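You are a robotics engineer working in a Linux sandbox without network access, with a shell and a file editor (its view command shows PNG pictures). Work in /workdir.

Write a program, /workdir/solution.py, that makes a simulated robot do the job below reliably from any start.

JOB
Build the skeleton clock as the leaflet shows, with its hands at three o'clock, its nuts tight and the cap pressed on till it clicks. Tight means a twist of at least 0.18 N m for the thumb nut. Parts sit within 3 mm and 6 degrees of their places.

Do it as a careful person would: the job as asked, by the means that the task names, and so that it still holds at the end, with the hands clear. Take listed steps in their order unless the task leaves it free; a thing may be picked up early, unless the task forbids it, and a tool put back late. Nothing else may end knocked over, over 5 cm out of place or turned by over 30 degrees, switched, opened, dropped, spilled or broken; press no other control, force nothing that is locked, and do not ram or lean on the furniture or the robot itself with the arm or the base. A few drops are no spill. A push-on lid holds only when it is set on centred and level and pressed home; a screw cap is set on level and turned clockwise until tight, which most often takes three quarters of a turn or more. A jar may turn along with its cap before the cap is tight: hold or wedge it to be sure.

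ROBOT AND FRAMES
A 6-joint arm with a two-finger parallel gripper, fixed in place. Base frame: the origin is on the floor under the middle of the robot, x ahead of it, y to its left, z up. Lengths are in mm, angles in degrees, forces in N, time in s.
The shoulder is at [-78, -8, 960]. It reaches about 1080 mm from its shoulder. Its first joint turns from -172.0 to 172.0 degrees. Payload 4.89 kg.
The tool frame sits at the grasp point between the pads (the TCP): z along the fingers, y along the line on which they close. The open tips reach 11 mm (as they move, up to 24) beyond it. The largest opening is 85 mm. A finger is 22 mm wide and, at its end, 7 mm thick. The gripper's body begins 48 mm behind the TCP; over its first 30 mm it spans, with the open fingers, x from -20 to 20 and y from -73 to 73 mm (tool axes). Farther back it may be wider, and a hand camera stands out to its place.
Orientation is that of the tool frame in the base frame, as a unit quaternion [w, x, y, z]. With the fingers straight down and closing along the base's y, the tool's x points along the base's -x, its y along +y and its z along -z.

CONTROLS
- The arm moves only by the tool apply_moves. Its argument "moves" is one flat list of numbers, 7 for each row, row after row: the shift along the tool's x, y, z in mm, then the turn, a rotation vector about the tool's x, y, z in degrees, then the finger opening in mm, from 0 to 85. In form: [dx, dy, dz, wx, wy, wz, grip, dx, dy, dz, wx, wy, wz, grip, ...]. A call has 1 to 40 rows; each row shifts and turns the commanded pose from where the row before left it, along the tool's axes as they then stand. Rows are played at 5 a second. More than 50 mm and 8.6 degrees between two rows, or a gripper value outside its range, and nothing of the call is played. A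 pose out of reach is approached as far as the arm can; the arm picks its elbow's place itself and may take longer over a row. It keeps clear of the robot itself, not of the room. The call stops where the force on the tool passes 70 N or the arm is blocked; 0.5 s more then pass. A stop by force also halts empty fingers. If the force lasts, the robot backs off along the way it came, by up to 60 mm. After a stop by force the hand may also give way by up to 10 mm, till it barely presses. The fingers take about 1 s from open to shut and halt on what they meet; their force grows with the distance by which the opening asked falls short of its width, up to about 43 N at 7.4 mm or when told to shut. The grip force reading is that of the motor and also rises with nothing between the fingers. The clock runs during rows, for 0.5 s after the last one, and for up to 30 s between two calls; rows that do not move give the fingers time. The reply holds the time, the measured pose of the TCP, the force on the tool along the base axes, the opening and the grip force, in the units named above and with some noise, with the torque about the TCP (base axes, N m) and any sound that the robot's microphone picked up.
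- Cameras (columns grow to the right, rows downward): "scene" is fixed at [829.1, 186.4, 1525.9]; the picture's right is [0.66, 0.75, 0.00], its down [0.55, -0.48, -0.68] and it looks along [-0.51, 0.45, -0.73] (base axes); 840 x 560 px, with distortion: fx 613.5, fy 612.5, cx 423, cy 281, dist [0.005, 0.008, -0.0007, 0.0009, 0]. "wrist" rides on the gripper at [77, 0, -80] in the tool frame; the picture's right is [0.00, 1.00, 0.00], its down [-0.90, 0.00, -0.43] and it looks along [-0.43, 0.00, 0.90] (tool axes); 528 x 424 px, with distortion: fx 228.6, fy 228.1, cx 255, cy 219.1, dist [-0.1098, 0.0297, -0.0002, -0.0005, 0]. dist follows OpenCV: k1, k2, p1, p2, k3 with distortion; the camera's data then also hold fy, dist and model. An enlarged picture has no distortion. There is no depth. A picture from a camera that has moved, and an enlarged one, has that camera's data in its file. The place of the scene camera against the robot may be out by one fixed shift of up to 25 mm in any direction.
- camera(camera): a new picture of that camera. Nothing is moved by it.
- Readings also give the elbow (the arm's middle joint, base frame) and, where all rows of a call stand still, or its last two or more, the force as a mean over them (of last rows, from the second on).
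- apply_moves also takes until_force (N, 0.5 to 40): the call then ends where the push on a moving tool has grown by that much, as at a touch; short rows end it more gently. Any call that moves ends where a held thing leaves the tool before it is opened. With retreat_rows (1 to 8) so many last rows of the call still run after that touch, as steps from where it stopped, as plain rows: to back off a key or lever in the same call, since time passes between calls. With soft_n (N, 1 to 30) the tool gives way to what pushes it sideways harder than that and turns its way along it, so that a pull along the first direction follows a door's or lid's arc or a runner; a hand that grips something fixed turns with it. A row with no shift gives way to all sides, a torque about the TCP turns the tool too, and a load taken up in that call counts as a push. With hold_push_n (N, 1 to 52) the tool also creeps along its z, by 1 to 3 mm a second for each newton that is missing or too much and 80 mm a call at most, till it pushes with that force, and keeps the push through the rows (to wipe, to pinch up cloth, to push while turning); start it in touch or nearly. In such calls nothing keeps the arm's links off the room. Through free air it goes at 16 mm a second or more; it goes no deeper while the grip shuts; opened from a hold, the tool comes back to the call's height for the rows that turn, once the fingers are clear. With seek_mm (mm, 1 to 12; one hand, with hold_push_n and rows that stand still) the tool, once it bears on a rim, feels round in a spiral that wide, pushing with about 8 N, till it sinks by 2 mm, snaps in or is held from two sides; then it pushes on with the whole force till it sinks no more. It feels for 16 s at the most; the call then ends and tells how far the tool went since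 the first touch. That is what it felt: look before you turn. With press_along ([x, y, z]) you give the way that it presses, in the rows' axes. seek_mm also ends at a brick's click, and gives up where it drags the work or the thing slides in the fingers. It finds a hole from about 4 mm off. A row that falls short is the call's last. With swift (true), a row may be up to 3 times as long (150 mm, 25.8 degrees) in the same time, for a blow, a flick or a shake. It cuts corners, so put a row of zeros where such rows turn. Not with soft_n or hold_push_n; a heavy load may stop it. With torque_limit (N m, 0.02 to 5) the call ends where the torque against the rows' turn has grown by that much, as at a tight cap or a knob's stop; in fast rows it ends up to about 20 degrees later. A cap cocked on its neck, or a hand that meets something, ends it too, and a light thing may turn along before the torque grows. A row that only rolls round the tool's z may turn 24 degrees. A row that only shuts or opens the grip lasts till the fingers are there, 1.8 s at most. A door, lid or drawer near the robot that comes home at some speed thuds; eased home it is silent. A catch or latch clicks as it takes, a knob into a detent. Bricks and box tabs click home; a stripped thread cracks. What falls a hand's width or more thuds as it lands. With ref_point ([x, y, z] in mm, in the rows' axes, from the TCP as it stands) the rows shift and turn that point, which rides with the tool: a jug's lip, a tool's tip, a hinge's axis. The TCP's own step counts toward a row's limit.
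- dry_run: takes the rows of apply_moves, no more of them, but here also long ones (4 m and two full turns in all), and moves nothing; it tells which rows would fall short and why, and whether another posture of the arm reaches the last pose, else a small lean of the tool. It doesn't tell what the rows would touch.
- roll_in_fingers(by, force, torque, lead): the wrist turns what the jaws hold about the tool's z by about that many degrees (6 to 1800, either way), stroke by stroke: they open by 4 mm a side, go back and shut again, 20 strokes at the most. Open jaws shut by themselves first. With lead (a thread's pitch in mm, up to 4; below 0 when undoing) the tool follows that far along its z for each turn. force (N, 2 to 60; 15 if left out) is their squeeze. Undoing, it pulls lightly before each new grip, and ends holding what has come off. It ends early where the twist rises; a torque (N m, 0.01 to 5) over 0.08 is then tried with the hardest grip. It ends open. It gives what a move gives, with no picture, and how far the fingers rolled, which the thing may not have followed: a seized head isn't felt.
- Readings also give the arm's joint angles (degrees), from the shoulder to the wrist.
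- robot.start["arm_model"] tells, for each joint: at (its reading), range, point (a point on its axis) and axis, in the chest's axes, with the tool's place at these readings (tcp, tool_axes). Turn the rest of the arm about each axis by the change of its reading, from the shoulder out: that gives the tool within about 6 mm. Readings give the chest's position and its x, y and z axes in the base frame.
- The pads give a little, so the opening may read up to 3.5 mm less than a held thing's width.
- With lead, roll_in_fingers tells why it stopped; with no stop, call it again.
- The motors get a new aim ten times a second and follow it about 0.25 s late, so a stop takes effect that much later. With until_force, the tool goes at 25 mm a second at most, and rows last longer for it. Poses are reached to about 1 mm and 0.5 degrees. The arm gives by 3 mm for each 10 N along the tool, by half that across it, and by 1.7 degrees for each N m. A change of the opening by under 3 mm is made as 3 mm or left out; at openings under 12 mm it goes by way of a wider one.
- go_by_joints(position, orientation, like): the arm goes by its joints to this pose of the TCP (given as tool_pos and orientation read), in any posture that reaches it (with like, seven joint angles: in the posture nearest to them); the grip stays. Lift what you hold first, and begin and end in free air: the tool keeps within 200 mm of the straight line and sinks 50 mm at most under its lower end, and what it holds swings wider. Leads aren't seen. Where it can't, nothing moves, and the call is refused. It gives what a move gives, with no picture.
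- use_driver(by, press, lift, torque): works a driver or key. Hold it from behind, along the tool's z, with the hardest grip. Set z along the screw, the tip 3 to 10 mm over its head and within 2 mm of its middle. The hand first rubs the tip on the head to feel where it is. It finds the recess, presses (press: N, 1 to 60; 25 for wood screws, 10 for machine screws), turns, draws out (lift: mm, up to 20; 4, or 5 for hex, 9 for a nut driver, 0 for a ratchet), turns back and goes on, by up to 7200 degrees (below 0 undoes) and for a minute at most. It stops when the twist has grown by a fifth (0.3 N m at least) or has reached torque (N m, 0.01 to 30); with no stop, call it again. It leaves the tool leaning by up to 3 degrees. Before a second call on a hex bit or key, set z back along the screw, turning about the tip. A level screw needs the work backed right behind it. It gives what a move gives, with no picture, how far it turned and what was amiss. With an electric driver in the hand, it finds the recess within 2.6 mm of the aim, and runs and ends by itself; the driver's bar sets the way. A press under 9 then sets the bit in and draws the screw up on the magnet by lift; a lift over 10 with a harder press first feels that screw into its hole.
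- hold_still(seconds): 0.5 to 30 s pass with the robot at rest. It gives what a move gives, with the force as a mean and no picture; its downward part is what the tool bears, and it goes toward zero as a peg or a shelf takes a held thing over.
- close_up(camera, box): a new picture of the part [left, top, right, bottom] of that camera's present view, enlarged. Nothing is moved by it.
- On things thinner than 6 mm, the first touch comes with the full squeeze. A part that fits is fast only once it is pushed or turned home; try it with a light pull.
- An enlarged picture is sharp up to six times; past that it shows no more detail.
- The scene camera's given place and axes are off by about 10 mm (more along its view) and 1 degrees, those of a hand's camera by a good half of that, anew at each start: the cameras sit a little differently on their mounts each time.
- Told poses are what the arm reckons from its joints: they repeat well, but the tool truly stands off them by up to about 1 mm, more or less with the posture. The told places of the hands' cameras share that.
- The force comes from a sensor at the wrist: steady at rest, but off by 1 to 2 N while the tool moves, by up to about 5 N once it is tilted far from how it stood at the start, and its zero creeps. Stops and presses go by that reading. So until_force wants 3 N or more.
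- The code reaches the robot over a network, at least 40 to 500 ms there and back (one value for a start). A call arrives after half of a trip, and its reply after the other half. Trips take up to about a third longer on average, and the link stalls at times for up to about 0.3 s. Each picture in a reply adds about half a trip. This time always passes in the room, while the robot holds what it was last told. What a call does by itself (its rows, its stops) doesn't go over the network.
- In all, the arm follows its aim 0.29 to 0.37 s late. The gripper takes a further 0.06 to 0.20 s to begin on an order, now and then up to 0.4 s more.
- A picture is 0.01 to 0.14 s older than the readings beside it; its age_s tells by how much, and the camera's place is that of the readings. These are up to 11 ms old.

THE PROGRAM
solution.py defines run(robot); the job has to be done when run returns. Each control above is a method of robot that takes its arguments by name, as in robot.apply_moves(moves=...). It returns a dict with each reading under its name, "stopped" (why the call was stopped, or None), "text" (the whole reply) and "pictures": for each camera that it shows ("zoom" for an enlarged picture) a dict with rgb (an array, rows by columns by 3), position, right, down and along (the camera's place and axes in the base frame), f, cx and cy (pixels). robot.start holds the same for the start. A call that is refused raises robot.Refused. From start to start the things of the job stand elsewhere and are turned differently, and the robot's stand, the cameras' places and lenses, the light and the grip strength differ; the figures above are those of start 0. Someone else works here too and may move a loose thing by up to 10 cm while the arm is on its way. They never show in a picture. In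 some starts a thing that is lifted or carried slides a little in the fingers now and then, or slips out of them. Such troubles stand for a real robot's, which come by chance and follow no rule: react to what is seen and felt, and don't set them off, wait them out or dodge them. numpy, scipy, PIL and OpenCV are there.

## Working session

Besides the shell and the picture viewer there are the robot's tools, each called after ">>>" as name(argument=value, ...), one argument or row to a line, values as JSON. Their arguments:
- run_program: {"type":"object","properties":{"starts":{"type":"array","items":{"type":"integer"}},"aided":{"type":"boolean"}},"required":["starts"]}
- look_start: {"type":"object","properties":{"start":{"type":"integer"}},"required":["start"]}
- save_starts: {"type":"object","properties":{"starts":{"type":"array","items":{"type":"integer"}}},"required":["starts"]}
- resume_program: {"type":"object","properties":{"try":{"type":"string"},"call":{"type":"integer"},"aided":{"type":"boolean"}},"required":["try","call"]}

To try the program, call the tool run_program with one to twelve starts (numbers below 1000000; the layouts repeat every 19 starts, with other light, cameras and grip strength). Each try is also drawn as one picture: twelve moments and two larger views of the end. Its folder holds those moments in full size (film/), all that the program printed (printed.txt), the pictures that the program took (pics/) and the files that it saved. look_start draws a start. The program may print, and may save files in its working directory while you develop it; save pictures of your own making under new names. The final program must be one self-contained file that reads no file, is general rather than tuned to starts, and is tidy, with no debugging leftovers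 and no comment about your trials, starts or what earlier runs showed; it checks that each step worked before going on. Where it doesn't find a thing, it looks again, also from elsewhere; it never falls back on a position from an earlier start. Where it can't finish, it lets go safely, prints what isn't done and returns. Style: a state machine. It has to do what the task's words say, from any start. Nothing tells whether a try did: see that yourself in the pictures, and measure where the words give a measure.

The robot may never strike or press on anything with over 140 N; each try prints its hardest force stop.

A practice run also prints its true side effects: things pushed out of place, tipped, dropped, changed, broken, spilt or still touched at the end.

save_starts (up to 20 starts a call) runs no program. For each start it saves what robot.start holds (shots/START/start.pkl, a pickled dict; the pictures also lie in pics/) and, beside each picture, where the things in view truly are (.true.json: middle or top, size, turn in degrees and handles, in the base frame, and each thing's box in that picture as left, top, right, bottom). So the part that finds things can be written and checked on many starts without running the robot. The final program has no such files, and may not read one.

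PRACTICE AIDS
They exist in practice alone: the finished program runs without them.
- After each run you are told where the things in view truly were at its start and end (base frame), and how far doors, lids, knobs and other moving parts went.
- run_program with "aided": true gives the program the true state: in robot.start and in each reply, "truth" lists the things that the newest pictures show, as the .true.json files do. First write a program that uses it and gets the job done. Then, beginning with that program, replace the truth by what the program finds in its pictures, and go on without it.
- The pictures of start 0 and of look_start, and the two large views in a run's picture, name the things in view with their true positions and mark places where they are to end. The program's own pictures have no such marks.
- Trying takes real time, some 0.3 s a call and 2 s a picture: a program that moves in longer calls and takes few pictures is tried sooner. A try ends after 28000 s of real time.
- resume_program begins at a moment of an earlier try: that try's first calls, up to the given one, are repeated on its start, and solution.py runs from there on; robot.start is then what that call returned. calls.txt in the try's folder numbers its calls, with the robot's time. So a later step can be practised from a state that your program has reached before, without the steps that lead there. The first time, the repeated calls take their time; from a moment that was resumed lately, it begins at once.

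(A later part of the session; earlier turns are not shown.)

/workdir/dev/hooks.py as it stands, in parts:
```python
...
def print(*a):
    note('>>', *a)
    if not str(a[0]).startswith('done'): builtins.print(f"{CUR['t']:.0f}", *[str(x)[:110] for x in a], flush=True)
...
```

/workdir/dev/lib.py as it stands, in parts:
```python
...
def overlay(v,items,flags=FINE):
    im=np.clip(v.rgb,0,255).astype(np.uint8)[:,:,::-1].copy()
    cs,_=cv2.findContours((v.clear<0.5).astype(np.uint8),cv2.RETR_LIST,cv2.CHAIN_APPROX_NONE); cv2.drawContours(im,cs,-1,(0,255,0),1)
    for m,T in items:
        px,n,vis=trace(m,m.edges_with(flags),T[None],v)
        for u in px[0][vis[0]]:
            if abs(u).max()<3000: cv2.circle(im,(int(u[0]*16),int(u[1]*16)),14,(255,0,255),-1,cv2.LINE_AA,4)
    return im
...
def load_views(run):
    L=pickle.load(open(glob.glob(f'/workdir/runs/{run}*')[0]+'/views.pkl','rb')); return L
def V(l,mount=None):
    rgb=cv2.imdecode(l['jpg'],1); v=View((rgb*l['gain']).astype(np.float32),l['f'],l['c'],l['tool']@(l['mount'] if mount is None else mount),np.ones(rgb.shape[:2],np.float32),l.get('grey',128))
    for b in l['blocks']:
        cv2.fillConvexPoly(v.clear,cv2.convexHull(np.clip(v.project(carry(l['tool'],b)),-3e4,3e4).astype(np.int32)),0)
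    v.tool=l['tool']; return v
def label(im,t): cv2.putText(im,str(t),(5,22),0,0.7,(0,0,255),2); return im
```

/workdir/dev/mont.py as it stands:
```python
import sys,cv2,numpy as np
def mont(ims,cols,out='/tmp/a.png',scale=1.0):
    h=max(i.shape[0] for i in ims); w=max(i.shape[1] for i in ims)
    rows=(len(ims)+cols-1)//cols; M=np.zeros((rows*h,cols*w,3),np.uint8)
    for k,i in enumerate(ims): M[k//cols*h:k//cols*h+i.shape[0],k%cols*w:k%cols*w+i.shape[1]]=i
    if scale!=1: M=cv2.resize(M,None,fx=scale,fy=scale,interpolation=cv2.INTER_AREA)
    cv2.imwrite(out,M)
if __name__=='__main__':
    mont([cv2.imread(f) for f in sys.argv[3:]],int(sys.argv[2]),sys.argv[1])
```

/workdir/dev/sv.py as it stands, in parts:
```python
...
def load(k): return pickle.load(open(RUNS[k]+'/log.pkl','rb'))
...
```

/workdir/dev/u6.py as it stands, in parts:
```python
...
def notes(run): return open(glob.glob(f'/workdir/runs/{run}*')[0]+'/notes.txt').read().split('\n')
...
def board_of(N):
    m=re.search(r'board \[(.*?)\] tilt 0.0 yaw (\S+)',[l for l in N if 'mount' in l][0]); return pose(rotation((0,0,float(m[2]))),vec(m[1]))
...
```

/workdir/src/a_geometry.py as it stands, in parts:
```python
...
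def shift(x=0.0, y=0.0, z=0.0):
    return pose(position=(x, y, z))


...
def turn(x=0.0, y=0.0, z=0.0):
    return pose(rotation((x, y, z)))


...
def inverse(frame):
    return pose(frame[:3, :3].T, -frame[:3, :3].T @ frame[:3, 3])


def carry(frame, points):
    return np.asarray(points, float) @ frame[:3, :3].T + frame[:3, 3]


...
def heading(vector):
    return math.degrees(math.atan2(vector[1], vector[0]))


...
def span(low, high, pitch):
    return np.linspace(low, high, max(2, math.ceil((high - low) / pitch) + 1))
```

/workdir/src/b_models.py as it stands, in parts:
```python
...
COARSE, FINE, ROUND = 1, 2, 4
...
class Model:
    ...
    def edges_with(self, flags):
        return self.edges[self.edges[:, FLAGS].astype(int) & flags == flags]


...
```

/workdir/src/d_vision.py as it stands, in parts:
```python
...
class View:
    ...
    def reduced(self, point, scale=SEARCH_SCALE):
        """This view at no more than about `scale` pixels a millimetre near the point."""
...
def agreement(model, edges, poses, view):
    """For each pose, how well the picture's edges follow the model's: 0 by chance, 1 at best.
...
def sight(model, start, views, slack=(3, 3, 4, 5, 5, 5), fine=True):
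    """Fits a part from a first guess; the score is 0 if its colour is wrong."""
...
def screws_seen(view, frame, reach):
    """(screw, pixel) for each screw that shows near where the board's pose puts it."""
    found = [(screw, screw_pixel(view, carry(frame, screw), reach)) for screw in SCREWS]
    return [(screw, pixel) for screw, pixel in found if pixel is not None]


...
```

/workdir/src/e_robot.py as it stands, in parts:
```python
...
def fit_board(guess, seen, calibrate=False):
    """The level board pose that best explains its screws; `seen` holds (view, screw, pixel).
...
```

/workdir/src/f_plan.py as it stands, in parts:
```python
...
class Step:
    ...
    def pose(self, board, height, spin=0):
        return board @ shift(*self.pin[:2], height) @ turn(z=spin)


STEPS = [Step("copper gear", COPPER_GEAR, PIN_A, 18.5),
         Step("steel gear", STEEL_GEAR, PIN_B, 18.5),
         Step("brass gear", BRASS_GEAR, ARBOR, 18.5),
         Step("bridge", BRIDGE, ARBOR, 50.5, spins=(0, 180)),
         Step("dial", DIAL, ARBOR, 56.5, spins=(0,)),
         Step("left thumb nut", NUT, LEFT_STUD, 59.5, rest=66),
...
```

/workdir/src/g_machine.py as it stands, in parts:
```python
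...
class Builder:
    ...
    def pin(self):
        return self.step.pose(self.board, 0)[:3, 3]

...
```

```bash
cd /workdir && for s in 42 55 26; do echo == $s; awk '/hour hand at three/{f=1} f' runs/021_start$s/notes.txt | grep -v "grasp       z" | cut -c1-210 | head -60; done
```

```text
== 42
 1080.2 locate   -- hour hand at three pic 117
 1086.0 locate      hour hand [645.64 229.53 740.25] tilt 0.0 yaw -44.7 0.77 lean 0 posture [517. 102.] spot None
 1086.0 grasp    -- hour hand at three pic 119
 1102.6 grasp      target [645.57 229.52 740.25] tilt 0.0 yaw -44.9
 1102.6 align    -- hour hand at three pic 120
 1109.2 align      board n 4 moved [ 0.13 -0.02  0.  ] -0.05 miss 0.04 max 0.07
 1109.2 align      in hand pic 121 d [-0.01  0.01  0.  ] rot [0.02 0.05 0.82] score 0.55
 1112.7 insert   -- hour hand at three pic 122
 1116.8 insert      z 97.4 F [-1.   1.7  5. ] Tz -0.01 w 15.9 part [ 0.37  0.12 71.1 ] tilt 0.1 yaw -89.8  
 1116.8 release  -- hour hand at three pic 122
 1118.6 verify   -- hour hand at three pic 122
 1125.4 verify     board n 4 moved [ 0.04 -0.09  0.  ] -0.01 miss 0.12 max 0.16
 1125.4 verify     on pin [ 0.16 -0.07 70.72] tilt 0.0 yaw -89.1 0.43
 1125.4 verify   >> done: hour hand at three
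 1125.4 locate   -- minute hand at twelve pic 125
 1129.3 locate     travel fail: wanted [498.89 369.4  888.52] tilt 162.0 yaw -135.4 is [499.1 365.3 885.5] tilt 162.8 yaw -135.2 posture [(np.float64(774.0), np.float64(-1.0)), (np.float64(696.0), np.float64(-6
 1129.3 locate   >> LOCATE: the arm did not get where it was sent (None)
 1129.3 recover  -- minute hand at twelve pic 125
 1129.3 verify   -- minute hand at twelve pic 125
 1135.8 verify     board n 4 moved [ 0.03 -0.05  0.  ] 0.02 miss 0.30 max 0.34
 1135.8 verify     on pin None
 1135.8 survey   -- minute hand at twelve pic 128
 1177.2 survey      minute hand [440.78 375.72 739.72] tilt 0.3 yaw -119.7 0.77
 1177.2 survey      cap [410.21 497.89 739.19] tilt 0.9 yaw 0.0 0.75
 1177.2 locate   -- minute hand at twelve pic 141
 1186.1 locate      minute hand [440.77 375.74 740.25] tilt 0.0 yaw -119.6 0.80 lean 0 posture [421. -42.] spot None
 1186.1 grasp    -- minute hand at twelve pic 143
 1197.1 grasp      target [440.84 375.72 740.25] tilt 0.0 yaw -119.6
 1197.1 align    -- minute hand at twelve pic 144
 1201.6 align      board n 2 moved [-0.07  0.02  0.  ] -0.08 miss 0.05 max 0.05
 1201.6 align      in hand pic 145 d [-0.52 -0.08  1.24] rot [ 0.45 -0.04  0.01] score 0.56
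 1203.4 insert   -- minute hand at twelve pic 146
 1206.5 insert      z 107.4 F [-0.4  0.   3.7] Tz 0.0 w 14.8 part [-0.34  0.13 79.66] tilt 0.3 yaw 0.2  
 1206.5 release  -- minute hand at twelve pic 146
 1207.6 verify   -- minute hand at twelve pic 146
 1213.7 verify     board n 4 moved [-0.04 -0.05  0.  ] 0.07 miss 0.13 max 0.15
 1213.7 verify     on pin None
 1213.7 survey   -- minute hand at twelve pic 149
 1255.2 survey      cap [410.19 497.62 738.99] tilt 0.5 yaw -0.0 0.81
 1255.2 locate   -- minute hand at twelve pic 162
 1255.2 locate   >> LOCATE: the minute hand is not seen
 1255.2 recover  -- minute hand at twelve pic 162
 1255.2 verify   -- minute hand at twelve pic 162
 1264.8 verify     board n 4 moved [ 0.06 -0.08  0.  ] -0.00 miss 0.04 max 0.07
 1264.8 verify     on pin None
 1264.8 survey   -- minute hand at twelve pic 165
 1305.6 survey      cap [409.98 497.77 739.68] tilt 0.9 yaw 0.0 0.72
 1305.6 locate   -- minute hand at twelve pic 178
 1305.6 locate   >> LOCATE: the minute hand is not seen
 1305.6 recover  -- minute hand at twelve pic 178
 1305.6 verify   -- minute hand at twelve pic 178
 1316.2 verify     board n 4 moved [-0.07  0.14  0.  ] 0.00 miss 0.12 max 0.16
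 1316.2 verify     on pin None
 1316.2 survey   -- minute hand at twelve pic 181
 1345.2 survey     travel fail: wanted [ 850.59 -331.78 1051.75] tilt 172.0 yaw 157.2 is [ 855.  -330.1 1049.6] tilt 172.2 yaw 157.6 posture [(np.float64(676.0), np.float64(-11.0)), (np.float64(728.0), np.float
 1345.2 survey   >> SURVEY: the arm did not get where it was sent (None)
 1345.2 recover  -- minute hand at twelve pic 181
 1345.2 verify   -- minute hand at twelve pic 181
 1353.5 verify     board n 4 moved [-0.12 -0.2   0.  ] 0.00 miss 0.10 max 0.14
 1353.5 verify     on pin None
== 55
 1258.5 locate   -- hour hand at three pic 137
 1265.9 locate      hour hand [134.1  649.56 740.41] tilt 0.0 yaw -89.9 0.76 lean 0 posture [542. -78.] spot None
 1265.9 grasp    -- hour hand at three pic 139
 1280.8 grasp      target [133.93 649.41 740.41] tilt 0.0 yaw -89.6
 1280.8 align    -- hour hand at three pic 140
 1287.3 align      board n 3 moved [-0.39  0.34  0.  ] 0.05 miss 0.12 max 0.13
 1287.3 align      in hand pic 141 d [-0.35  0.12  0.  ] rot [ 0.02 -0.1   0.15] score 0.64
 1292.4 insert   -- hour hand at three pic 142
 1297.2 insert      z 98.0 F [0.5 2.5 4.9] Tz -0.01 w 14.8 part [ 0.12  0.23 71.  ] tilt 0.3 yaw -90.1  
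 1297.2 release  -- hour hand at three pic 142
 1299.3 verify   -- hour hand at three pic 142
 1308.4 verify     board n 4 moved [ 0.25 -0.24  0.  ] -0.02 miss 0.03 max 0.04
 1308.4 verify     on pin [ 0.32  0.01 71.35] tilt 0.2 yaw -97.6 0.41
 1308.4 locate   -- hour hand at three pic 145
 1315.7 locate   -- hour hand at three pic 147
 1315.7 locate   >> LOCATE: the hour hand is not seen
 1315.7 recover  -- hour hand at three pic 147
 1315.7 verify   -- hour hand at three pic 147
 1322.4 verify     board n 4 moved [ 0.11 -0.09  0.  ] -0.01 miss 0.09 max 0.14
 1322.4 verify     on pin None
 1322.4 survey   -- hour hand at three pic 150
 1373.6 survey      minute hand [ 32.08 749.26 739.64] tilt 1.0 yaw 73.1 0.76
 1373.6 survey      cap [  3.62 680.05 740.27] tilt 0.9 yaw 0.1 0.68
 1373.6 locate   -- hour hand at three pic 163
 1373.6 locate   >> LOCATE: the hour hand is not seen
 1373.6 recover  -- hour hand at three pic 163
 1373.6 verify   -- hour hand at three pic 163
 1387.0 verify     board n 4 moved [-0.1  -0.02  0.  ] 0.01 miss 0.22 max 0.25
 1387.0 verify     on pin [-0.03 -0.1  70.53] tilt 0.2 yaw -97.8 0.40
 1387.0 locate   -- hour hand at three pic 166
 1394.3 locate   -- hour hand at three pic 168
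 1394.3 locate   >> LOCATE: the hour hand is not seen
 1394.3 recover  -- hour hand at three pic 168
 1394.3 verify   -- hour hand at three pic 168
 1401.0 verify     board n 4 moved [0.2  0.06 0.  ] -0.01 miss 0.12 max 0.18
 1401.0 verify     on pin [ 0.02 -0.03 70.64] tilt 0.2 yaw -97.7 0.41
 1401.0 locate   -- hour hand at three pic 171
 1408.2 locate   -- hour hand at three pic 173
 1408.2 locate   >> LOCATE: the hour hand is not seen
 1408.2 recover  -- hour hand at three pic 173
 1408.2 verify   -- hour hand at three pic 173
 1415.6 verify     board n 4 moved [-0.28  0.    0.  ] 0.00 miss 0.18 max 0.21
 1415.6 verify     on pin [ 0.12 -0.04 70.85] tilt 0.2 yaw -97.7 0.40
 1415.6 locate   -- hour hand at three pic 176
 1423.7 locate   -- hour hand at three pic 178
 1423.7 locate   >> LOCATE: the hour hand is not seen
 1423.7 recover  -- hour hand at three pic 178
 1423.7 verify   -- hour hand at three pic 178
 1430.4 verify     board n 4 moved [0.41 0.19 0.  ] -0.00 miss 0.06 max 0.10
 1430.4 verify     on pin [-0.16 -0.09 70.57] tilt 0.2 yaw -97.7 0.40
 1430.4 give_up  -- hour hand at three pic 181
 1430.4 give_up  >> not done: hour hand at three, minute hand at twelve, cap
== 26
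  844.1 locate   -- hour hand at three pic 112
  850.1 locate      hour hand [142.13 666.16 739.95] tilt 0.0 yaw -24.9 0.76 lean 0 posture [560. -96.] spot None
  850.1 grasp    -- hour hand at three pic 114
  865.5 grasp      target [142.09 666.03 739.95] tilt 0.0 yaw -24.6
  865.5 align    -- hour hand at three pic 115
  869.2 align      board n 4 moved [-0.17 -0.29  0.  ] 0.02 miss 0.16 max 0.25
  869.2 align      in hand pic 116 d [-0.03 -0.01  0.  ] rot [-0.08  0.12 -0.22] score 0.55
  871.1 insert   -- hour hand at three pic 117
  875.5 insert      z 97.9 F [-1.3 -0.9  6.6] Tz 0.01 w 15.6 part [ 0.11  0.19 70.9 ] tilt 0.3 yaw -90.0  
  875.5 release  -- hour hand at three pic 117
  877.5 verify   -- hour hand at three pic 117
  883.7 verify     board n 4 moved [0.14 0.43 0.  ] -0.01 miss 0.08 max 0.11
  883.7 verify     on pin None
  883.7 survey   -- hour hand at three pic 120
  889.5 survey     travel fail: wanted [ 576.78  233.29 1039.95] tilt 180.0 yaw -155.7 is [ 581.8  236.5 1041.1] tilt 179.8 yaw -155.2 posture [(np.float64(744.0), np.float64(-1.0)), (np.float64(692.0), np.floa
  889.5 survey   >> SURVEY: the arm did not get where it was sent (None)
  889.5 recover  -- hour hand at three pic 120
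  889.5 verify   -- hour hand at three pic 120
  897.0 verify     board n 4 moved [-0.   -0.05  0.  ] -0.01 miss 0.18 max 0.25
  897.0 verify     on pin None
  897.0 survey   -- hour hand at three pic 123
  939.1 survey      cap [ 34.01 565.51 739.23] tilt 0.9 yaw 0.0 0.79
  939.1 survey      minute hand [ 67.16 704.77 738.88] tilt 0.6 yaw 162.4 0.74
  939.1 survey      cap [ 283.21 1038.87  752.25] tilt 1.8 yaw 0.0 0.35
  939.1 locate   -- hour hand at three pic 136
  939.1 locate   >> LOCATE: the hour hand is not seen
  939.1 recover  -- hour hand at three pic 136
  939.1 verify   -- hour hand at three pic 136
  950.6 verify     board n 4 moved [-0.11 -0.09  0.  ] -0.00 miss 0.12 max 0.17
  950.6 verify     on pin None
  950.6 survey   -- hour hand at three pic 139
  991.9 survey      cap [ 34.11 565.58 738.72] tilt 1.0 yaw 0.0 0.79
  991.9 survey      minute hand [ 67.36 704.65 739.41] tilt 0.3 yaw 162.2 0.76
  991.9 locate   -- hour hand at three pic 152
  991.9 locate   >> LOCATE: the hour hand is not seen
  991.9 recover  -- hour hand at three pic 152
  991.9 verify   -- hour hand at three pic 152
 1004.6 verify     board n 4 moved [-0.04  0.15  0.  ] -0.01 miss 0.12 max 0.17
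 1004.6 verify     on pin None
 1004.6 survey   -- hour hand at three pic 155
 1047.1 survey      cap [ 33.81 565.36 738.64] tilt 1.4 yaw 0.0 0.82
 1047.1 survey      minute hand [ 67.07 704.55 738.96] tilt 0.3 yaw 162.4 0.74
 1047.1 locate   -- hour hand at three pic 168
 1047.1 locate   >> LOCATE: the hour hand is not seen
 1047.1 recover  -- hour hand at three pic 168
 1047.1 verify   -- hour hand at three pic 168
 1058.1 verify     board n 4 moved [-0.08 -0.05  0.  ] -0.00 miss 0.17 max 0.21
 1058.1 verify     on pin None
 1058.1 survey   -- hour hand at three pic 171
 1100.1 survey      cap [ 33.91 565.54 739.09] tilt 1.2 yaw 0.0 0.79
 1100.1 survey      minute hand [ 67.18 704.9  738.64] tilt 0.5 yaw 162.3 0.75
 1100.1 locate   -- hour hand at three pic 184
 1100.1 locate   >> LOCATE: the hour hand is not seen
 1100.1 recover  -- hour hand at three pic 184
 1100.1 verify   -- hour hand at three pic 184
 1111.9 verify     board n 4 moved [0.21 0.07 0.  ] 0.01 miss 0.10 max 0.13
 1111.9 verify     on pin None
 1111.9 give_up  -- hour hand at three pic 187
 1111.9 give_up  >> not done: hour hand at three, minute hand at twelve, cap
```

```bash
cd /workdir/dev && cat lib.py && cat u5.py u6.py | head -80
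```

```text
import sys,glob,pickle,json,time
sys.path.insert(0,'/workdir/dev')
from mont import mont
exec(compile(''.join(open(f).read() for f in sorted(glob.glob('/workdir/src/*.py'))),'all','exec'))
np.set_printoptions(suppress=True,linewidth=200,precision=2)
def mkview(p,opening=85,err=np.eye(4),gain=1,off=0):
    cam=pose(np.stack([p['right'],p['down'],p['along']],1),np.array(p['position'])-off); c=np.array([p['cx'],p['cy']])
    v=View((p['rgb']*gain).astype(np.float32),p['f'],c,cam@err,np.ones(p['rgb'].shape[:2],np.float32))
    v.tool=cam@inverse(CAMERA)
    for b in finger_blocks(opening):
        cv2.fillConvexPoly(v.clear,cv2.convexHull(v.project(carry(v.tool,b)).astype(np.int32)),0)
    return v
def overlay(v,items,flags=FINE):
    im=np.clip(v.rgb,0,255).astype(np.uint8)[:,:,::-1].copy()
    cs,_=cv2.findContours((v.clear<0.5).astype(np.uint8),cv2.RETR_LIST,cv2.CHAIN_APPROX_NONE); cv2.drawContours(im,cs,-1,(0,255,0),1)
    for m,T in items:
        px,n,vis=trace(m,m.edges_with(flags),T[None],v)
        for u in px[0][vis[0]]:
            if abs(u).max()<3000: cv2.circle(im,(int(u[0]*16),int(u[1]*16)),14,(255,0,255),-1,cv2.LINE_AA,4)
    return im
def txt(T): return f"{T[:3,3].round(2)} tilt {tilt_of(T):.1f} yaw {heading(T[:3,0]):.1f}"
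def load_views(run):
    L=pickle.load(open(glob.glob(f'/workdir/runs/{run}*')[0]+'/views.pkl','rb')); return L
def V(l,mount=None):
    rgb=cv2.imdecode(l['jpg'],1); v=View((rgb*l['gain']).astype(np.float32),l['f'],l['c'],l['tool']@(l['mount'] if mount is None else mount),np.ones(rgb.shape[:2],np.float32),l.get('grey',128))
    for b in l['blocks']:
        cv2.fillConvexPoly(v.clear,cv2.convexHull(np.clip(v.project(carry(l['tool'],b)),-3e4,3e4).astype(np.int32)),0)
    v.tool=l['tool']; return v
def label(im,t): cv2.putText(im,str(t),(5,22),0,0.7,(0,0,255),2); return im
from lib import *
import re
run=sys.argv[1]; L=load_views(run); M={m.name:m for m in {s.model for s in STEPS}}; ims=[]
for i in map(int,sys.argv[2:]):
    l=L[i]; v=V(l); it=[]
    if l.get('after') is not None: it=[(M[l['model']],l['tool']@l['after'])]
    if l.get('found') is not None: it=[(M[l['model']],l['found'])]
    ims.append(label(overlay(v,it),i))
mont(ims,4 if len(ims)>6 else 3,scale=0.7 if len(ims)>6 else 0.8)
from lib import *
import re
def notes(run): return open(glob.glob(f'/workdir/runs/{run}*')[0]+'/notes.txt').read().split('\n')
def vec(s): return [float(x) for x in s.split()]
def board_of(N):
    m=re.search(r'board \[(.*?)\] tilt 0.0 yaw (\S+)',[l for l in N if 'mount' in l][0]); return pose(rotation((0,0,float(m[2]))),vec(m[1]))
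M={m.name:m for m in {s.model for s in STEPS}}
if __name__=='__main__':
  for run in sys.argv[1:]:
    L=load_views(run); N=notes(run); B=board_of(N); print(run,txt(B),[l[:70] for l in N if 'mount' in l]); out=[]
    for i,l in enumerate(N):
        m=re.search(r'locate   +(\D+) \[(.*?)\] tilt 0.0 yaw (\S+)',l)
        if m:
            pic=int([x for x in N[i:] if 'grasp    --' in x][0].split()[-1]); vs=[V(L[pic-2]),V(L[pic-1])]
            s=sight(M[m[1]],pose(rotation((0,0,float(m[3]))),vec(m[2])),vs); out.append(f'{m[1][:5]} {s.pose[2,3]:.1f}')
    print(out); out=[]
    ver={}
    for i,l in enumerate(L):
        if l['state']=='verify': ver.setdefault(l['step'],[]).append(i)
    for k,prev in ((3,2),(4,3),(9,4),(10,9),(11,10),(8,7),(5,4),(1,0)):
        st=STEPS[k]; vs=[V(L[i]) for i in ver[prev][:2]]
        f=[sight(st.model,st.pose(B,st.seat,(st.spins or (0,))[0]),vs,(1,1,2,1,1,3))]; g=candidates(st.model,vs,st.pose(B,st.seat),span(0,st.pin[2]-st.seat,2),within=15,fine=True)
        out.append(f'{st.name[:6]} {f[0].score:.2f}/{max([x.score for x in g]+[0]):.2f}')
    print('absent',out)
```

```bash
cd /workdir/dev && cat > v1.py <<'E'
from lib import *
ims=[]
for run,pics in (('021_start55',(141,142,143)),('021_start26',(116,117,118)),('021_start42',(145,146,147))):
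    L=load_views(run)
    for i in pics: ims.append(label(overlay(V(L[i]),[]),f'{run[-2:]}:{i}'))
mont(ims,3,scale=0.9)
E
python3 v1.py; grep -n -A12 " 1292.\| 1297.2" ../runs/021_start55/calls.txt | head -30
```

```text
497:497 1292.4 s apply_moves
498:498 1297.2 s apply_moves
499-499 1299.3 s apply_moves
500-500 1305.2 s apply_moves
501-501 1305.6 s close_up
502-502 1308.4 s apply_moves
503-503 1308.8 s close_up
504-504 1309.5 s close_up
505-505 1312.5 s apply_moves
506-506 1312.9 s close_up
507-507 1315.7 s apply_moves
508-508 1316.2 s close_up
509-509 1319.2 s apply_moves
510-510 1319.6 s close_up
```

View /tmp/a.png

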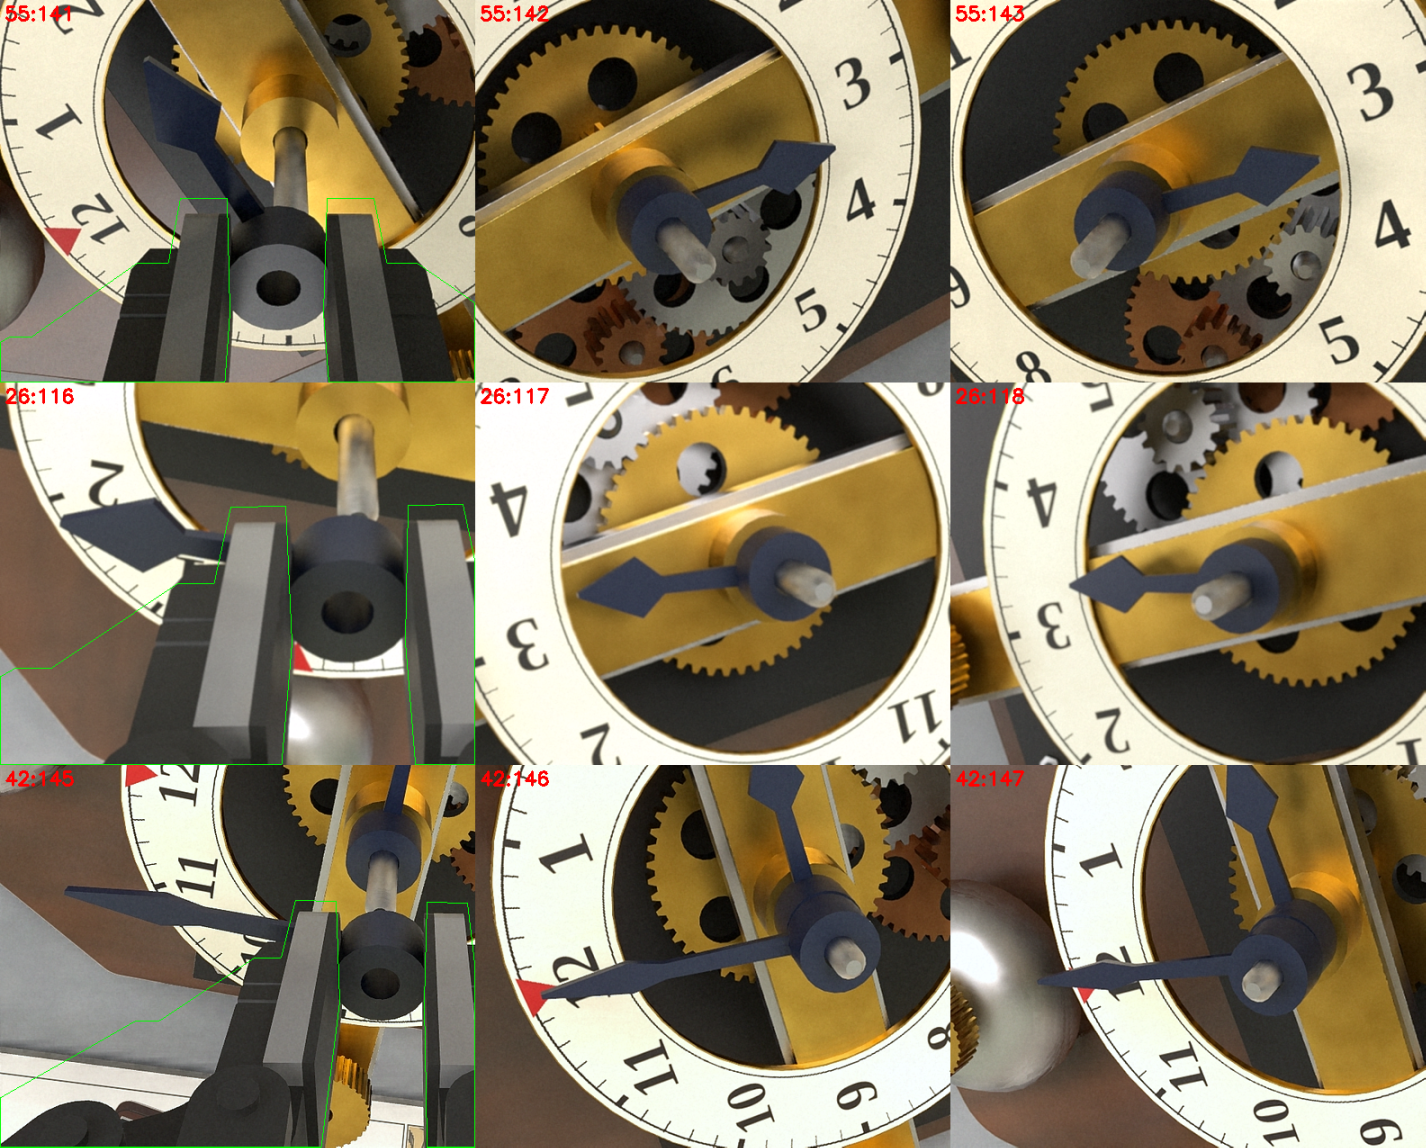

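```bash
cd /workdir/dev && cat > v2.py <<'E'
from u6 import *
for run in sorted(glob.glob('/workdir/runs/02[01]_*')):
    run=run.split('/')[-1]; N=notes(run); cur=None; out=[]
    for l in N:
        if 'tighten  --' in l: cur=[]; out.append(cur)
        m=re.search(r'tighten     z.*Tz (\S+)',l)
        if m: cur.append(float(m[1]))
    print(run)
    for c in out[:4]: print('    ',len(c),' '.join('%d'%round(100*x) for x in c[:26]))
    f=False
    for i,l in enumerate(N):
        if 'release  -- hour' in l or 'release  -- minute' in l:
            print('  ',N[i-1][17:130]); print('  ',[x for x in N[i:] if 'on pin' in x][0][17:])
E
python3 v2.py
```

```text
020_start1
     8 2 15 18 17 21 33 32 25
     7 -2 14 14 22 26 31 35
     4 2 25 27 24
      z 97.2 F [-0.9 -0.5  6.1] Tz 0.03 w 15.6 part [-0.04 -0.13 71.  ] tilt 0.2 yaw -90.0  
     on pin [ 0.14  0.18 70.69] tilt 0.3 yaw -91.0 0.50
      z 108.3 F [-0.3  0.8  1.1] Tz 0.02 w 15.6 part [ 0.05 -0.08 80.8 ] tilt 0.1 yaw -0.3 stopped in row 13: the fo
     on pin [ 0.17  0.15 80.56] tilt 0.0 yaw 0.1 0.46
020_start7
     6 3 18 23 26 30 27
     6 1 20 19 24 29 29
     9 -2 19 16 12 5 16 24 28 32
      z 98.4 F [-0.2 -3.   5.5] Tz 0.03 w 15.6 part [-0.27  0.21 71.  ] tilt 0.4 yaw -90.0  
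     on pin [-0.22  0.63 70.61] tilt 0.5 yaw -91.2 0.48
      z 108.4 F [-0.4 -2.6  5.9] Tz -0.01 w 15.6 part [-0.   -0.06 81.  ] tilt 0.3 yaw -0.2  
     on pin [ 0.39 -0.11 80.79] tilt 0.2 yaw 0.3 0.47
021_start26
     9 -2 3 15 19 22 25 28 33 42
     4 0 23 26 29
     8 1 26 22 17 10 5 20 30
      z 97.9 F [-1.3 -0.9  6.6] Tz 0.01 w 15.6 part [ 0.11  0.19 70.9 ] tilt 0.3 yaw -90.0  
     on pin None
021_start38
     10 1 18 17 12 4 17 21 29 32 29
     5 -1 12 26 28 25
     11 2 11 18 13 8 8 18 24 27 32 28
      z 98.2 F [-1.  -1.2  5.9] Tz 0.01 w 16.1 part [ 0.07  0.07 71.  ] tilt 0.2 yaw -90.1  
     on pin [-0.02 -0.03 70.65] tilt 0.1 yaw -90.7 0.54
      z 108.0 F [-0.3 -0.3  3.9] Tz 0.03 w 14.9 part [-0.14  0.46 80.9 ] tilt 0.2 yaw 0.1  
     on pin [-0.47 -0.04 80.91] tilt 0.2 yaw 0.4 0.49
021_start40
     23 3 19 14 12 9 2 17 22 25 24 19 0 2 25 23 20 14 13 4 7 16 28 21
     23 0 13 10 6 7 18 23 23 21 16 12 1 2 20 18 13 8 2 14 25 24 18 13
     48 -2 17 22 24 22 18 15 9 4 9 16 0 -2 1 13 27 18 17 16 12 7 5 20 0 2 1
     35 0 8 3 14 24 22 18 14 11 6 7 1 1 7 0 13 25 24 22 18 12 4 1 -1 0 10
      z 97.2 F [ 0.  -0.7  7.2] Tz 0.02 w 15.6 part [ 0.39  0.06 70.8 ] tilt 0.3 yaw -89.9  
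     on pin [ 0.62  0.37 69.89] tilt 0.1 yaw -89.9 0.48
      z 108.0 F [-0.7 -1.2  6.5] Tz 0.02 w 14.9 part [-0.35  0.06 80.91] tilt 0.3 yaw 0.1  
     on pin [-0.34  0.35 80.17] tilt 0.2 yaw 0.3 0.48
021_start41
     48 2 11 10 5 7 19 24 20 16 12 8 2 3 14 12 7 2 13 25 19 17 15 11 2 2 17
     48 1 19 15 12 8 2 15 25 23 20 15 2 5 20 16 12 9 2 11 22 23 18 14 1 5 20
     48 4 22 18 15 10 7 1 17 24 21 15 1 3 22 19 16 12 8 1 12 24 22 17 2 3 26
     35 1 16 23 17 16 11 9 4 8 20 22 0 -1 14 23 20 17 11 9 5 6 18 22 0 -1 12
021_start42
     5 1 25 37 37 38
     7 5 13 14 22 25 33 39
     5 2 24 29 35 42
      z 97.4 F [-1.   1.7  5. ] Tz -0.01 w 15.9 part [ 0.37  0.12 71.1 ] tilt 0.1 yaw -89.8  
     on pin [ 0.16 -0.07 70.72] tilt 0.0 yaw -89.1 0.43
      z 107.4 F [-0.4  0.   3.7] Tz 0.0 w 14.8 part [-0.34  0.13 79.66] tilt 0.3 yaw 0.2  
     on pin None
021_start43
021_start44
021_start46
     11 1 21 21 18 13 10 6 3 11 22 20
     35 -2 12 15 12 8 3 7 19 20 26 19 -1 -1 20 27 18 16 13 9 4 9 20 22 -2 -3 12
     5 2 19 24 27 23
      z 97.8 F [-0.5 -1.   5.9] Tz -0.01 w 15.9 part [-0.09  0.24 70.5 ] tilt 0.2 yaw -90.1  
     on pin [ 0.13  0.39 70.05] tilt 0.1 yaw -88.8 0.46
      z 107.6 F [-1.  -0.6  6.1] Tz 0.0 w 15.6 part [-0.11  0.56 80.8 ] tilt 0.2 yaw 0.0  
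     on pin [ 0.04  0.47 80.1 ] tilt 0.2 yaw 1.1 0.47
021_start48
     8 3 22 28 20 13 10 29 35
     7 3 17 7 23 31 34 39
     4 13 42 43 46
      z 97.6 F [-1.5 -0.5  5. ] Tz 0.03 w 14.9 part [ 0.22  0.32 70.81] tilt 0.3 yaw -90.3  
     on pin [ 0.11  0.49 70.81] tilt 0.1 yaw -90.1 0.42
      z 108.7 F [-0.9 -0.4  5.8] Tz 0.01 w 15.5 part [-0.2  -0.06 80.9 ] tilt 0.3 yaw 0.2  
     on pin [-0.1  -0.03 80.82] tilt 0.1 yaw 0.9 0.38
021_start51
021_start55
     5 4 17 22 27 21
     11 4 21 15 9 9 9 22 26 25 19 18
     11 1 17 12 9 1 15 29 26 19 18 13
      z 98.0 F [0.5 2.5 4.9] Tz -0.01 w 14.8 part [ 0.12  0.23 71.  ] tilt 0.3 yaw -90.1  
     on pin [ 0.32  0.01 71.35] tilt 0.2 yaw -97.6 0.41
021_start56
     9 -2 21 17 9 -1 16 28 31 34
     6 -3 16 20 25 29 34
     9 1 20 16 8 3 20 34 41 27
      z 98.0 F [-1.   1.1  6.4] Tz 0.01 w 14.8 part [ 0.09  0.11 71.2 ] tilt 0.3 yaw -90.0  
     on pin [-0.47  0.19 70.77] tilt 0.1 yaw -87.4 0.47
      z 107.5 F [-1.2 -0.3  7.2] Tz 0.02 w 14.8 part [-0.05  0.28 81.1 ] tilt 0.2 yaw 0.2  
     on pin [-0.04  0.18 81.89] tilt 0.2 yaw 0.1 0.47
```

```bash
cd /workdir && ls runs/021_start38/pics | head -5; cat runs/021_start38/pics/$(ls runs/021_start38/pics | grep json | sed -n 5p); echo; grep -h "mount" runs/02[01]_*/notes.txt | cut -c18-130; cd dev; python3 - <<'E'
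from lib import *
for s in (0,1,7,26,38):
    try: st=pickle.load(open(f'/workdir/shots/{s}/start.pkl','rb'))
    except Exception as e: continue
    w,x,y,z=st['orientation']; T=pose(Rotation.from_quat([x,y,z,w]).as_matrix(),st['tool_pos']); p=st['pictures']['wrist']
    print(s,carry(inverse(T),p['position']),p['position'],p['right'],list(p.keys()))
E
grep -rn "close_up" /workdir/dev/*.py | head
```

```text
000_scene.json
000_scene.png
000_wrist.json
000_wrist.png
003_zoom.json
{"position": [82.4, 489.1, 1118.3], "right": [-0.9988, 0.0486, 0.0029], "down": [0.0451, 0.901, 0.4316], "along": [0.0184, 0.4312, -0.9021], "f": 409.0, "cx": 263.4, "cy": 342.9, "age_s": 0.04}
mount [ 64.04  -0.98 -65.46] [0.28 0.04 0.23] board [725.5  346.66 740.21] tilt 0.0 yaw -37.2 gain [0.97 1.   1.0
   z 88.1 F [-0.3  0.9 -0.1] Tz -0.11 w 24.8  stopped in row 21: the torque grew by the amount asked; the command
   z 87.4 F [-0.3 -0.5  0.8] Tz -0.14 w 24.4  stopped in row 21: the torque grew by the amount asked; the command
   z 80.1 F [0.9 0.5 0.1] Tz -0.19 w 24.4  stopped in row 21: the torque grew by the amount asked; the commanded 
mount [ 77.27   0.62 -83.9 ] [-0.5   0.07  0.24] board [356.87 712.93 740.63] tilt 0.0 yaw -7.0 gain [1.   1.   1
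   z 87.5 F [ 0.2 -1.1  0. ] Tz -0.13 w 24.4  stopped in row 20: the torque grew by the amount asked; the command
   z 87.6 F [ 0.6 -0.8 -0.3] Tz -0.15 w 24.4  stopped in row 21: the torque grew by the amount asked; the command
   z 80.6 F [-0.6 -1.8 -0.8] Tz -0.17 w 24.4  stopped in row 30: the torque grew by the amount asked; the command
mount [ 73.71   0.89 -77.09] [0.44 0.06 0.57] board [357.72 713.37 739.95] tilt 0.0 yaw -7.2 gain [1.01 1.   1.02
   z 88.3 F [-0.2 -0.1  0. ] Tz -0.11 w 25.2  stopped in row 12: the torque grew by the amount asked; the command
   z 88.1 F [-0.2  1.1  0.5] Tz -0.19 w 24.4  stopped in row 13: the torque grew by the amount asked; the command
   z 80.0 F [-1.3  0.2  0.2] Tz -0.18 w 24.4  stopped in row 16: the torque grew by the amount asked; the command
mount [ 66.06   3.11 -70.39] [-0.27 -0.87  0.04] board [370.38 722.23 740.32] tilt 0.0 yaw -5.2 gain [1.06 1.   0
   z 88.0 F [-0.3  0.2  0. ] Tz -0.14 w 24.5  stopped in row 16: the torque grew by the amount asked; the command
   z 88.4 F [ 0.6  0.2 -0.8] Tz 0.06 w 24.7  stopped in row 4: the torque grew by the amount asked; the commanded
   z 80.7 F [-0.7  1.  -0.5] Tz -0.04 w 25.2  stopped in row 3: the torque grew by the amount asked; the commande
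mount [ 78.52   1.15 -95.06] [-0.06  0.13 -0.08] board [765.83 303.79 740.5 ] tilt 0.0 yaw -39.7 gain [1.01 1.   
   z 87.2 F [-0.3 -0.2  0.5] Tz -0.03 w 24.5  stopped in row 16: the torque grew by the amount asked; the command
   z 87.9 F [0.8 0.  1.1] Tz -0.1 w 24.5  stopped in row 16: the torque grew by the amount asked; the commanded  
   z 80.2 F [0.9 1.2 0.3] Tz -0.07 w 25.2  stopped in row 16: the torque grew by the amount asked; the commanded 
   z 79.9 F [ 1.2 -0.2  1.6] Tz 0.02 w 24.7  stopped in row 4: the torque grew by the amount asked; the commanded
mount [ 71.43   2.   -83.4 ] [-0.83  0.2   0.29] board [353.09 646.13 740.45] tilt 0.0 yaw 0.9 gain [1.02 1.   1.
   z 88.0 F [0.  0.  0.7] Tz -0.15 w 24.6  stopped in row 12: the torque grew by the amount asked; the commanded 
   z 88.7 F [-0.2  0.8  0.5] Tz -0.03 w 25.4  stopped in row 3: the torque grew by the amount asked; the commande
   z 88.2 F [0.1 1.3 0.2] Tz 0.03 w 25.0  stopped in row 3: the torque grew by the amount asked; the commanded p 
   z 87.9 F [0.3 0.6 1. ] Tz 0.03 w 25.0  stopped in row 3: the torque grew by the amount asked; the commanded p 
   z 88.9 F [0.2 0.1 0.2] Tz -0.16 w 24.6  stopped in row 12: the torque grew by the amount asked; the commanded 
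   z 87.6 F [ 0.5 -0.3  0.5] Tz -0.09 w 25.0  stopped in row 3: the torque grew by the amount asked; the commande
   z 87.8 F [0.1 0.3 0.2] Tz -0.05 w 25.0  stopped in row 4: the torque grew by the amount asked; the commanded p
   z 89.1 F [0.4 0.7 0.3] Tz 0.03 w 25.0  stopped in row 4: the torque grew by the amount asked; the commanded p 
   z 88.5 F [0.6 0.6 0.6] Tz 0.03 w 25.0  stopped in row 4: the torque grew by the amount asked; the commanded p 
mount [ 83.65   4.35 -85.82] [-0.65  0.02 -0.71] board [849.29 372.68 740.25] tilt 0.0 yaw -137.3 gain [0.98 1.  
   z 90.5 F [1.9 1.5 0.6] Tz 0.03 w 24.8  stopped in row 12: the torque grew by the amount asked; the commanded  
   z 88.1 F [-3.3  0.7  1.1] Tz -0.07 w 24.8  stopped in row 12: the torque grew by the amount asked; the command
   z 81.3 F [ 0.7 -1.   0.5] Tz -0.09 w 24.4  stopped in row 16: the torque grew by the amount asked; the command
mount [ 74.81   4.04 -81.87] [-0.02 -0.45 -0.47] board [695.71 341.59 740.29] tilt 0.0 yaw 137.1 gain [1.   1.   
mount [ 78.28   4.95 -80.94] [-0.01 -0.54 -0.59] board [828.14 337.65 740.46] tilt 0.0 yaw -126.9 gain [1.02 1.  
mount [ 75.33  -3.27 -79.88] [-0.26 -0.11 -0.17] board [743.93 415.99 740.14] tilt 0.0 yaw -48.5 gain [1.07 1.   
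   z 88.6 F [ 0.7 -0.3 -0.3] Tz -0.04 w 24.9  stopped in row 3: the torque grew by the amount asked; the commande
   z 88.3 F [ 0.4 -0.3  0.1] Tz -0.1 w 25.2  stopped in row 3: the torque grew by the amount asked; the commanded
   z 81.6 F [ 1.   1.1 -0.4] Tz -0.1 w 24.3  stopped in row 20: the torque grew by the amount asked; the commande
mount [ 81.1    1.54 -73.55] [-0.49 -0.33  0.07] board [803.7  430.74 739.42] tilt 0.0 yaw -37.9 gain [1.03 1.   
   z 88.1 F [ 0.8  0.4 -0.1] Tz -0.17 w 24.5  stopped in row 16: the torque grew by the amount asked; the command
   z 87.2 F [-0.5 -0.1 -0.3] Tz -0.1 w 24.8  stopped in row 16: the torque grew by the amount asked; the commande
   z 83.2 F [ 0.6  0.5 -0.1] Tz -0.18 w 24.5  stopped in row 13: the torque grew by the amount asked; the command
mount [ 82.62   5.05 -83.83] [-0.05 -0.65  0.21] board [453.43 702.86 740.47] tilt 0.0 yaw 2.0 gain [1.01 1.   1.
mount [ 79.08  -0.41 -81.25] [-0.35  0.41 -0.05] board [240.04 868.67 740.41] tilt 0.0 yaw -165.2 gain [1.01 1.  
   z 90.5 F [ 0.1  0.3 -0.3] Tz -0.14 w 24.3  stopped in row 5: the torque grew by the amount asked; the commande
   z 88.1 F [-0.3  0.6 -0.4] Tz -0.22 w 24.9  stopped in row 12: the torque grew by the amount asked; the command
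   z 80.6 F [ 0.6  1.3 -0.3] Tz -0.22 w 24.9  stopped in row 12: the torque grew by the amount asked; the command
mount [ 77.48   1.1  -82.49] [ 0.43 -0.23  0.26] board [802.73 222.83 739.68] tilt 0.0 yaw -38.8 gain [1.08 1.   
   z 88.4 F [-0.1  0.8  0.7] Tz -0.08 w 24.7  stopped in row 12: the torque grew by the amount asked; the command
   z 89.0 F [1.3 1.  0.2] Tz -0.16 w 24.4  stopped in row 21: the torque grew by the amount asked; the commanded 
   z 80.1 F [0.8 1.9 0.7] Tz -0.18 w 24.4  stopped in row 12: the torque grew by the amount asked; the commanded 
0 [ 75.6    0.94 -79.3 ] [-175.4  435.7 1121.4] [-0.  1. -0.] ['position', 'right', 'down', 'along', 'f', 'cx', 'cy', 'fy', 'dist', 'model', 'age_s', 'rgb']
1 [ 77.6  -0.7 -79.5] [ 134.   517.4 1150.3] [ 0.  1. -0.] ['position', 'right', 'down', 'along', 'f', 'cx', 'cy', 'fy', 'dist', 'model', 'age_s', 'rgb']
7 [ 76.4    0.86 -79.4 ] [ 404.7  308.6 1151.6] [0. 1. 0.] ['position', 'right', 'down', 'along', 'f', 'cx', 'cy', 'fy', 'dist', 'model', 'age_s', 'rgb']
38 [ 78.24  -0.16 -79.36] [-250.2  462.  1175.7] [ 0.  1. -0.] ['position', 'right', 'down', 'along', 'f', 'cx', 'cy', 'fy', 'dist', 'model', 'age_s', 'rgb']
/workdir/dev/base.py:52:        r=s.r.close_up(camera=cam,box=[float(b) for b in box]); return r['pictures']['zoom']
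/workdir/dev/e1.py:5:        t=time.time(); r=robot.close_up(camera='scene',box=box); z=r['pictures']['zoom']; print(time.time()-t,{k:(v if k!='rgb' else v.shape) for k,v in z.items()})
/workdir/dev/e1.py:9:    r=robot.close_up(camera='wrist',box=[150,50,414,262]); print({k:(v if k!='rgb' else v.shape) for k,v in r['pictures']['zoom'].items()})
/workdir/dev/e1.py:10:    r=robot.close_up(camera='wrist',box=[200,100,288,171]);print({k:(v if k!='rgb' else v.shape) for k,v in r['pictures']['zoom'].items()})
/workdir/dev/e1.py:14:        r=robot.close_up(camera='wrist',box=box)
/workdir/dev/e3.py:15:    r=robot.close_up(camera='scene',box=[270,120,480,330])
/workdir/dev/e6.py:2:    r=a.r.close_up(camera='wrist',box=[150,200,370,377]); t=[t for t in r['truth'] if t['name']=='thumb nut' and t['centre'][2]>780]
```

```bash
cd /workdir/dev && cat > v3.py <<'E'
from u6 import *
def threaded(model, views, seat, rise):
    spins = span(0, model.symmetry, 60 / model.radius)
    poses = np.array([seat @ shift(z=h) @ turn(z=a) for h in span(0, rise, 1.5) for a in spins])
    edges = model.edges_with(COARSE)
    edges=edges[::len(edges)//120+1]
    scores = np.mean([agreement(model, edges, poses, v.reduced(seat[:3, 3])) for v in views], 0)
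    return sight(model, poses[scores.argmax()], views, (1, 1, 1, 0.3, 0.3, 3))
for run in sorted(glob.glob('/workdir/runs/02[01]_*')):
    run=run.split('/')[-1]
    try: L=load_views(run)
    except Exception: continue
    N=notes(run); B=board_of(N)
    for l in N:
        m=re.search(r'board n \d+ moved \[(.*?)\] (\S+)',l)
    ver={}
    for i,l in enumerate(L):
        if l['state']=='verify': ver.setdefault(l['step'],[]).append(i)
    def test(k,j,last=True):
        if j not in ver: return '-'
        st=STEPS[k]; ii=ver[j][-3:] if last else ver[j][:3]
        vs=[V(L[i]) for i in ii]
        b=B
        seen=[(vs[2],*s) for s in screws_seen(vs[2],b,2.5)]
        if seen: b=fit_board(b,seen)[0]
        s=threaded(st.model,vs[:2],st.pose(b,st.seat),st.pin[2]-st.seat); p=inverse(st.pose(b,st.seat))@s.pose
        return f'{s.score:.2f}({p[2,3]:.1f}' + (f',{heading(p[:3,0]):.0f})' if st.spins else ')')
    print(run,'present',*[test(k,k) for k in range(12)])
    print('     absent',*[f'{k}:'+test(k,j) for k,j in ((1,0),(2,1),(3,2),(4,3),(5,4),(6,4),(8,7),(9,4),(10,9),(11,10))],flush=True)
E
time python3 v3.py
```

```text
020_start1 present 0.72(0.2) 0.67(0.2) 0.58(0.3) 0.53(0.5,0) 0.63(-0.1,-0) 0.61(0.6) 0.60(0.4) 0.40(0.7) 0.66(-0.2) 0.50(0.2,-91) 0.46(0.1,0) 0.53(-0.2)
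     absent 1:0.02(1.7) 2:0.00(33.4) 3:0.00(39.7,131) 4:0.00(7.2,0) 5:0.22(-0.3) 6:0.19(-1.0) 8:-0.00(3.8) 9:0.00(15.3,-73) 10:0.00(2.7,-78) 11:0.00(-1.5)
020_start7 present 0.74(-0.1) 0.68(0.2) 0.58(0.8) 0.53(0.7,0) 0.65(0.0,0) 0.56(0.2) 0.57(-0.1) 0.45(0.3) 0.62(-0.4) 0.48(0.2,-91) 0.47(0.3,0) 0.43(-0.0)
     absent 1:0.05(0.9) 2:0.00(31.3) 3:0.00(41.2,155) 4:0.00(3.4,-0) 5:0.31(-0.5) 6:0.20(-1.0) 8:0.00(-1.1) 9:0.00(16.0,-79) 10:0.23(0.3,71) 11:0.04(8.8)
021_start26 present 0.70(-0.6) 0.70(0.0) 0.58(0.1) 0.54(0.2,-180) 0.66(-0.1,0) 0.55(-0.3) 0.59(-0.2) 0.46(-0.7) 0.63(-0.2) 0.46(-0.6,-102) - -
     absent 1:0.05(-0.5) 2:0.00(35.8) 3:0.00(39.7,154) 4:0.00(4.3,-0) 5:0.29(-0.4) 6:0.24(-1.2) 8:0.00(-0.2) 9:0.00(15.4,-80) 10:0.00(1.3,-107) 11:-
021_start38 present 0.67(0.1) 0.71(0.0) 0.63(-0.2) 0.55(0.0,-0) 0.66(0.1,0) 0.58(0.5) 0.59(0.1) 0.43(0.5) 0.65(-0.4) 0.54(0.1,-91) 0.49(0.5,0) 0.54(0.2)
     absent 1:0.04(24.7) 2:0.00(61.1) 3:0.00(39.7,165) 4:0.00(15.7,0) 5:0.21(-0.3) 6:0.23(-0.8) 8:0.00(-0.3) 9:0.00(14.5,-83) 10:0.00(0.0,76) 11:0.00(-2.3)
021_start40 present 0.74(0.0) 0.72(-0.3) 0.56(-0.3) 0.55(0.2,0) 0.64(-0.1,0) 0.57(-0.4) 0.61(0.2) 0.48(0.2) 0.64(-0.4) 0.48(-0.6,-90) 0.48(-0.3,0) 0.51(0.1)
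     absent 1:0.02(13.8) 2:0.00(1.8) 3:0.00(39.7,142) 4:0.00(41.5,-180) 5:0.27(0.8) 6:0.21(-1.7) 8:0.00(-0.1) 9:0.00(15.4,-83) 10:0.21(-0.4,-78) 11:0.00(8.8)
021_start41 present 0.65(-0.2) 0.77(0.6) 0.58(-0.6) 0.57(0.2,-0) 0.65(-0.2,-0) 0.60(0.0) 0.60(0.8) - - - - -
     absent 1:0.04(15.4) 2:0.00(35.8) 3:0.00(38.2,166) 4:0.00(25.5,180) 5:0.23(-0.2) 6:0.11(0.4) 8:- 9:0.00(14.7,-81) 10:- 11:-
021_start42 present 0.72(0.5) 0.75(-0.3) 0.55(0.4) 0.54(0.2,0) 0.67(-0.0,-0) 0.62(0.3) 0.52(0.7) 0.40(0.3) 0.69(0.1) 0.43(0.2,-89) 0.43(0.2,-8) -
     absent 1:0.10(0.2) 2:0.00(41.7) 3:0.00(39.7,133) 4:0.00(2.2,0) 5:0.00(-0.6) 6:0.18(-0.7) 8:0.00(-1.9) 9:0.00(16.8,-93) 10:0.00(-0.1,-104) 11:0.00(-1.7)
021_start46 present 0.72(-0.2) 0.76(0.3) 0.57(-0.0) 0.52(0.0,-180) 0.64(-0.1,0) 0.57(0.6) 0.59(0.3) 0.43(-0.2) 0.70(-0.5) 0.46(-0.5,-89) 0.47(-0.4,1) 0.53(-0.4)
     absent 1:0.11(19.0) 2:0.00(38.8) 3:0.00(39.7,85) 4:0.00(4.5,0) 5:0.28(-1.5) 6:0.26(-0.5) 8:0.00(-1.9) 9:0.00(15.3,-73) 10:0.24(-0.3,73) 11:0.00(9.3)
021_start48 present 0.72(-0.2) 0.75(1.1) 0.63(1.1) 0.46(0.8,180) 0.67(0.2,0) 0.56(0.1) 0.62(0.9) 0.38(0.3) 0.74(-0.1) 0.42(0.4,-90) 0.38(0.3,1) 0.52(-0.0)
     absent 1:0.02(2.9) 2:0.00(23.9) 3:0.00(39.7,129) 4:0.00(2.2,-0) 5:0.26(0.2) 6:0.00(3.4) 8:0.00(0.0) 9:0.00(9.2,-83) 10:0.23(0.4,80) 11:0.00(9.6)
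021_start55 present 0.71(0.2) 0.66(0.3) 0.57(0.3) 0.49(0.2,-0) 0.64(0.4,1) 0.64(0.9) 0.54(-0.6) 0.37(-1.0) 0.65(-0.9) 0.40(0.1,-98) - -
     absent 1:0.04(16.7) 2:0.00(45.9) 3:0.00(39.7,92) 4:0.00(1.2,0) 5:0.00(4.0) 6:0.26(0.9) 8:-0.00(0.4) 9:0.00(8.4,-137) 10:0.00(0.0,88) 11:-
021_start56 present 0.73(0.3) 0.77(-0.5) 0.61(0.3) 0.53(0.3,0) 0.66(0.3,0) 0.56(0.3) 0.55(0.6) 0.42(0.1) 0.59(-0.5) 0.47(0.3,-87) 0.47(1.4,0) 0.45(-1.0)
     absent 1:0.04(0.2) 2:0.00(15.7) 3:0.00(39.7,129) 4:0.00(25.4,180) 5:0.00(2.2) 6:0.13(-1.6) 8:0.00(3.0) 9:0.00(4.6,121) 10:0.00(0.2,-86) 11:0.00(-1.0)
real	0m41.300s
user	0m40.026s
sys	0m1.852s
```

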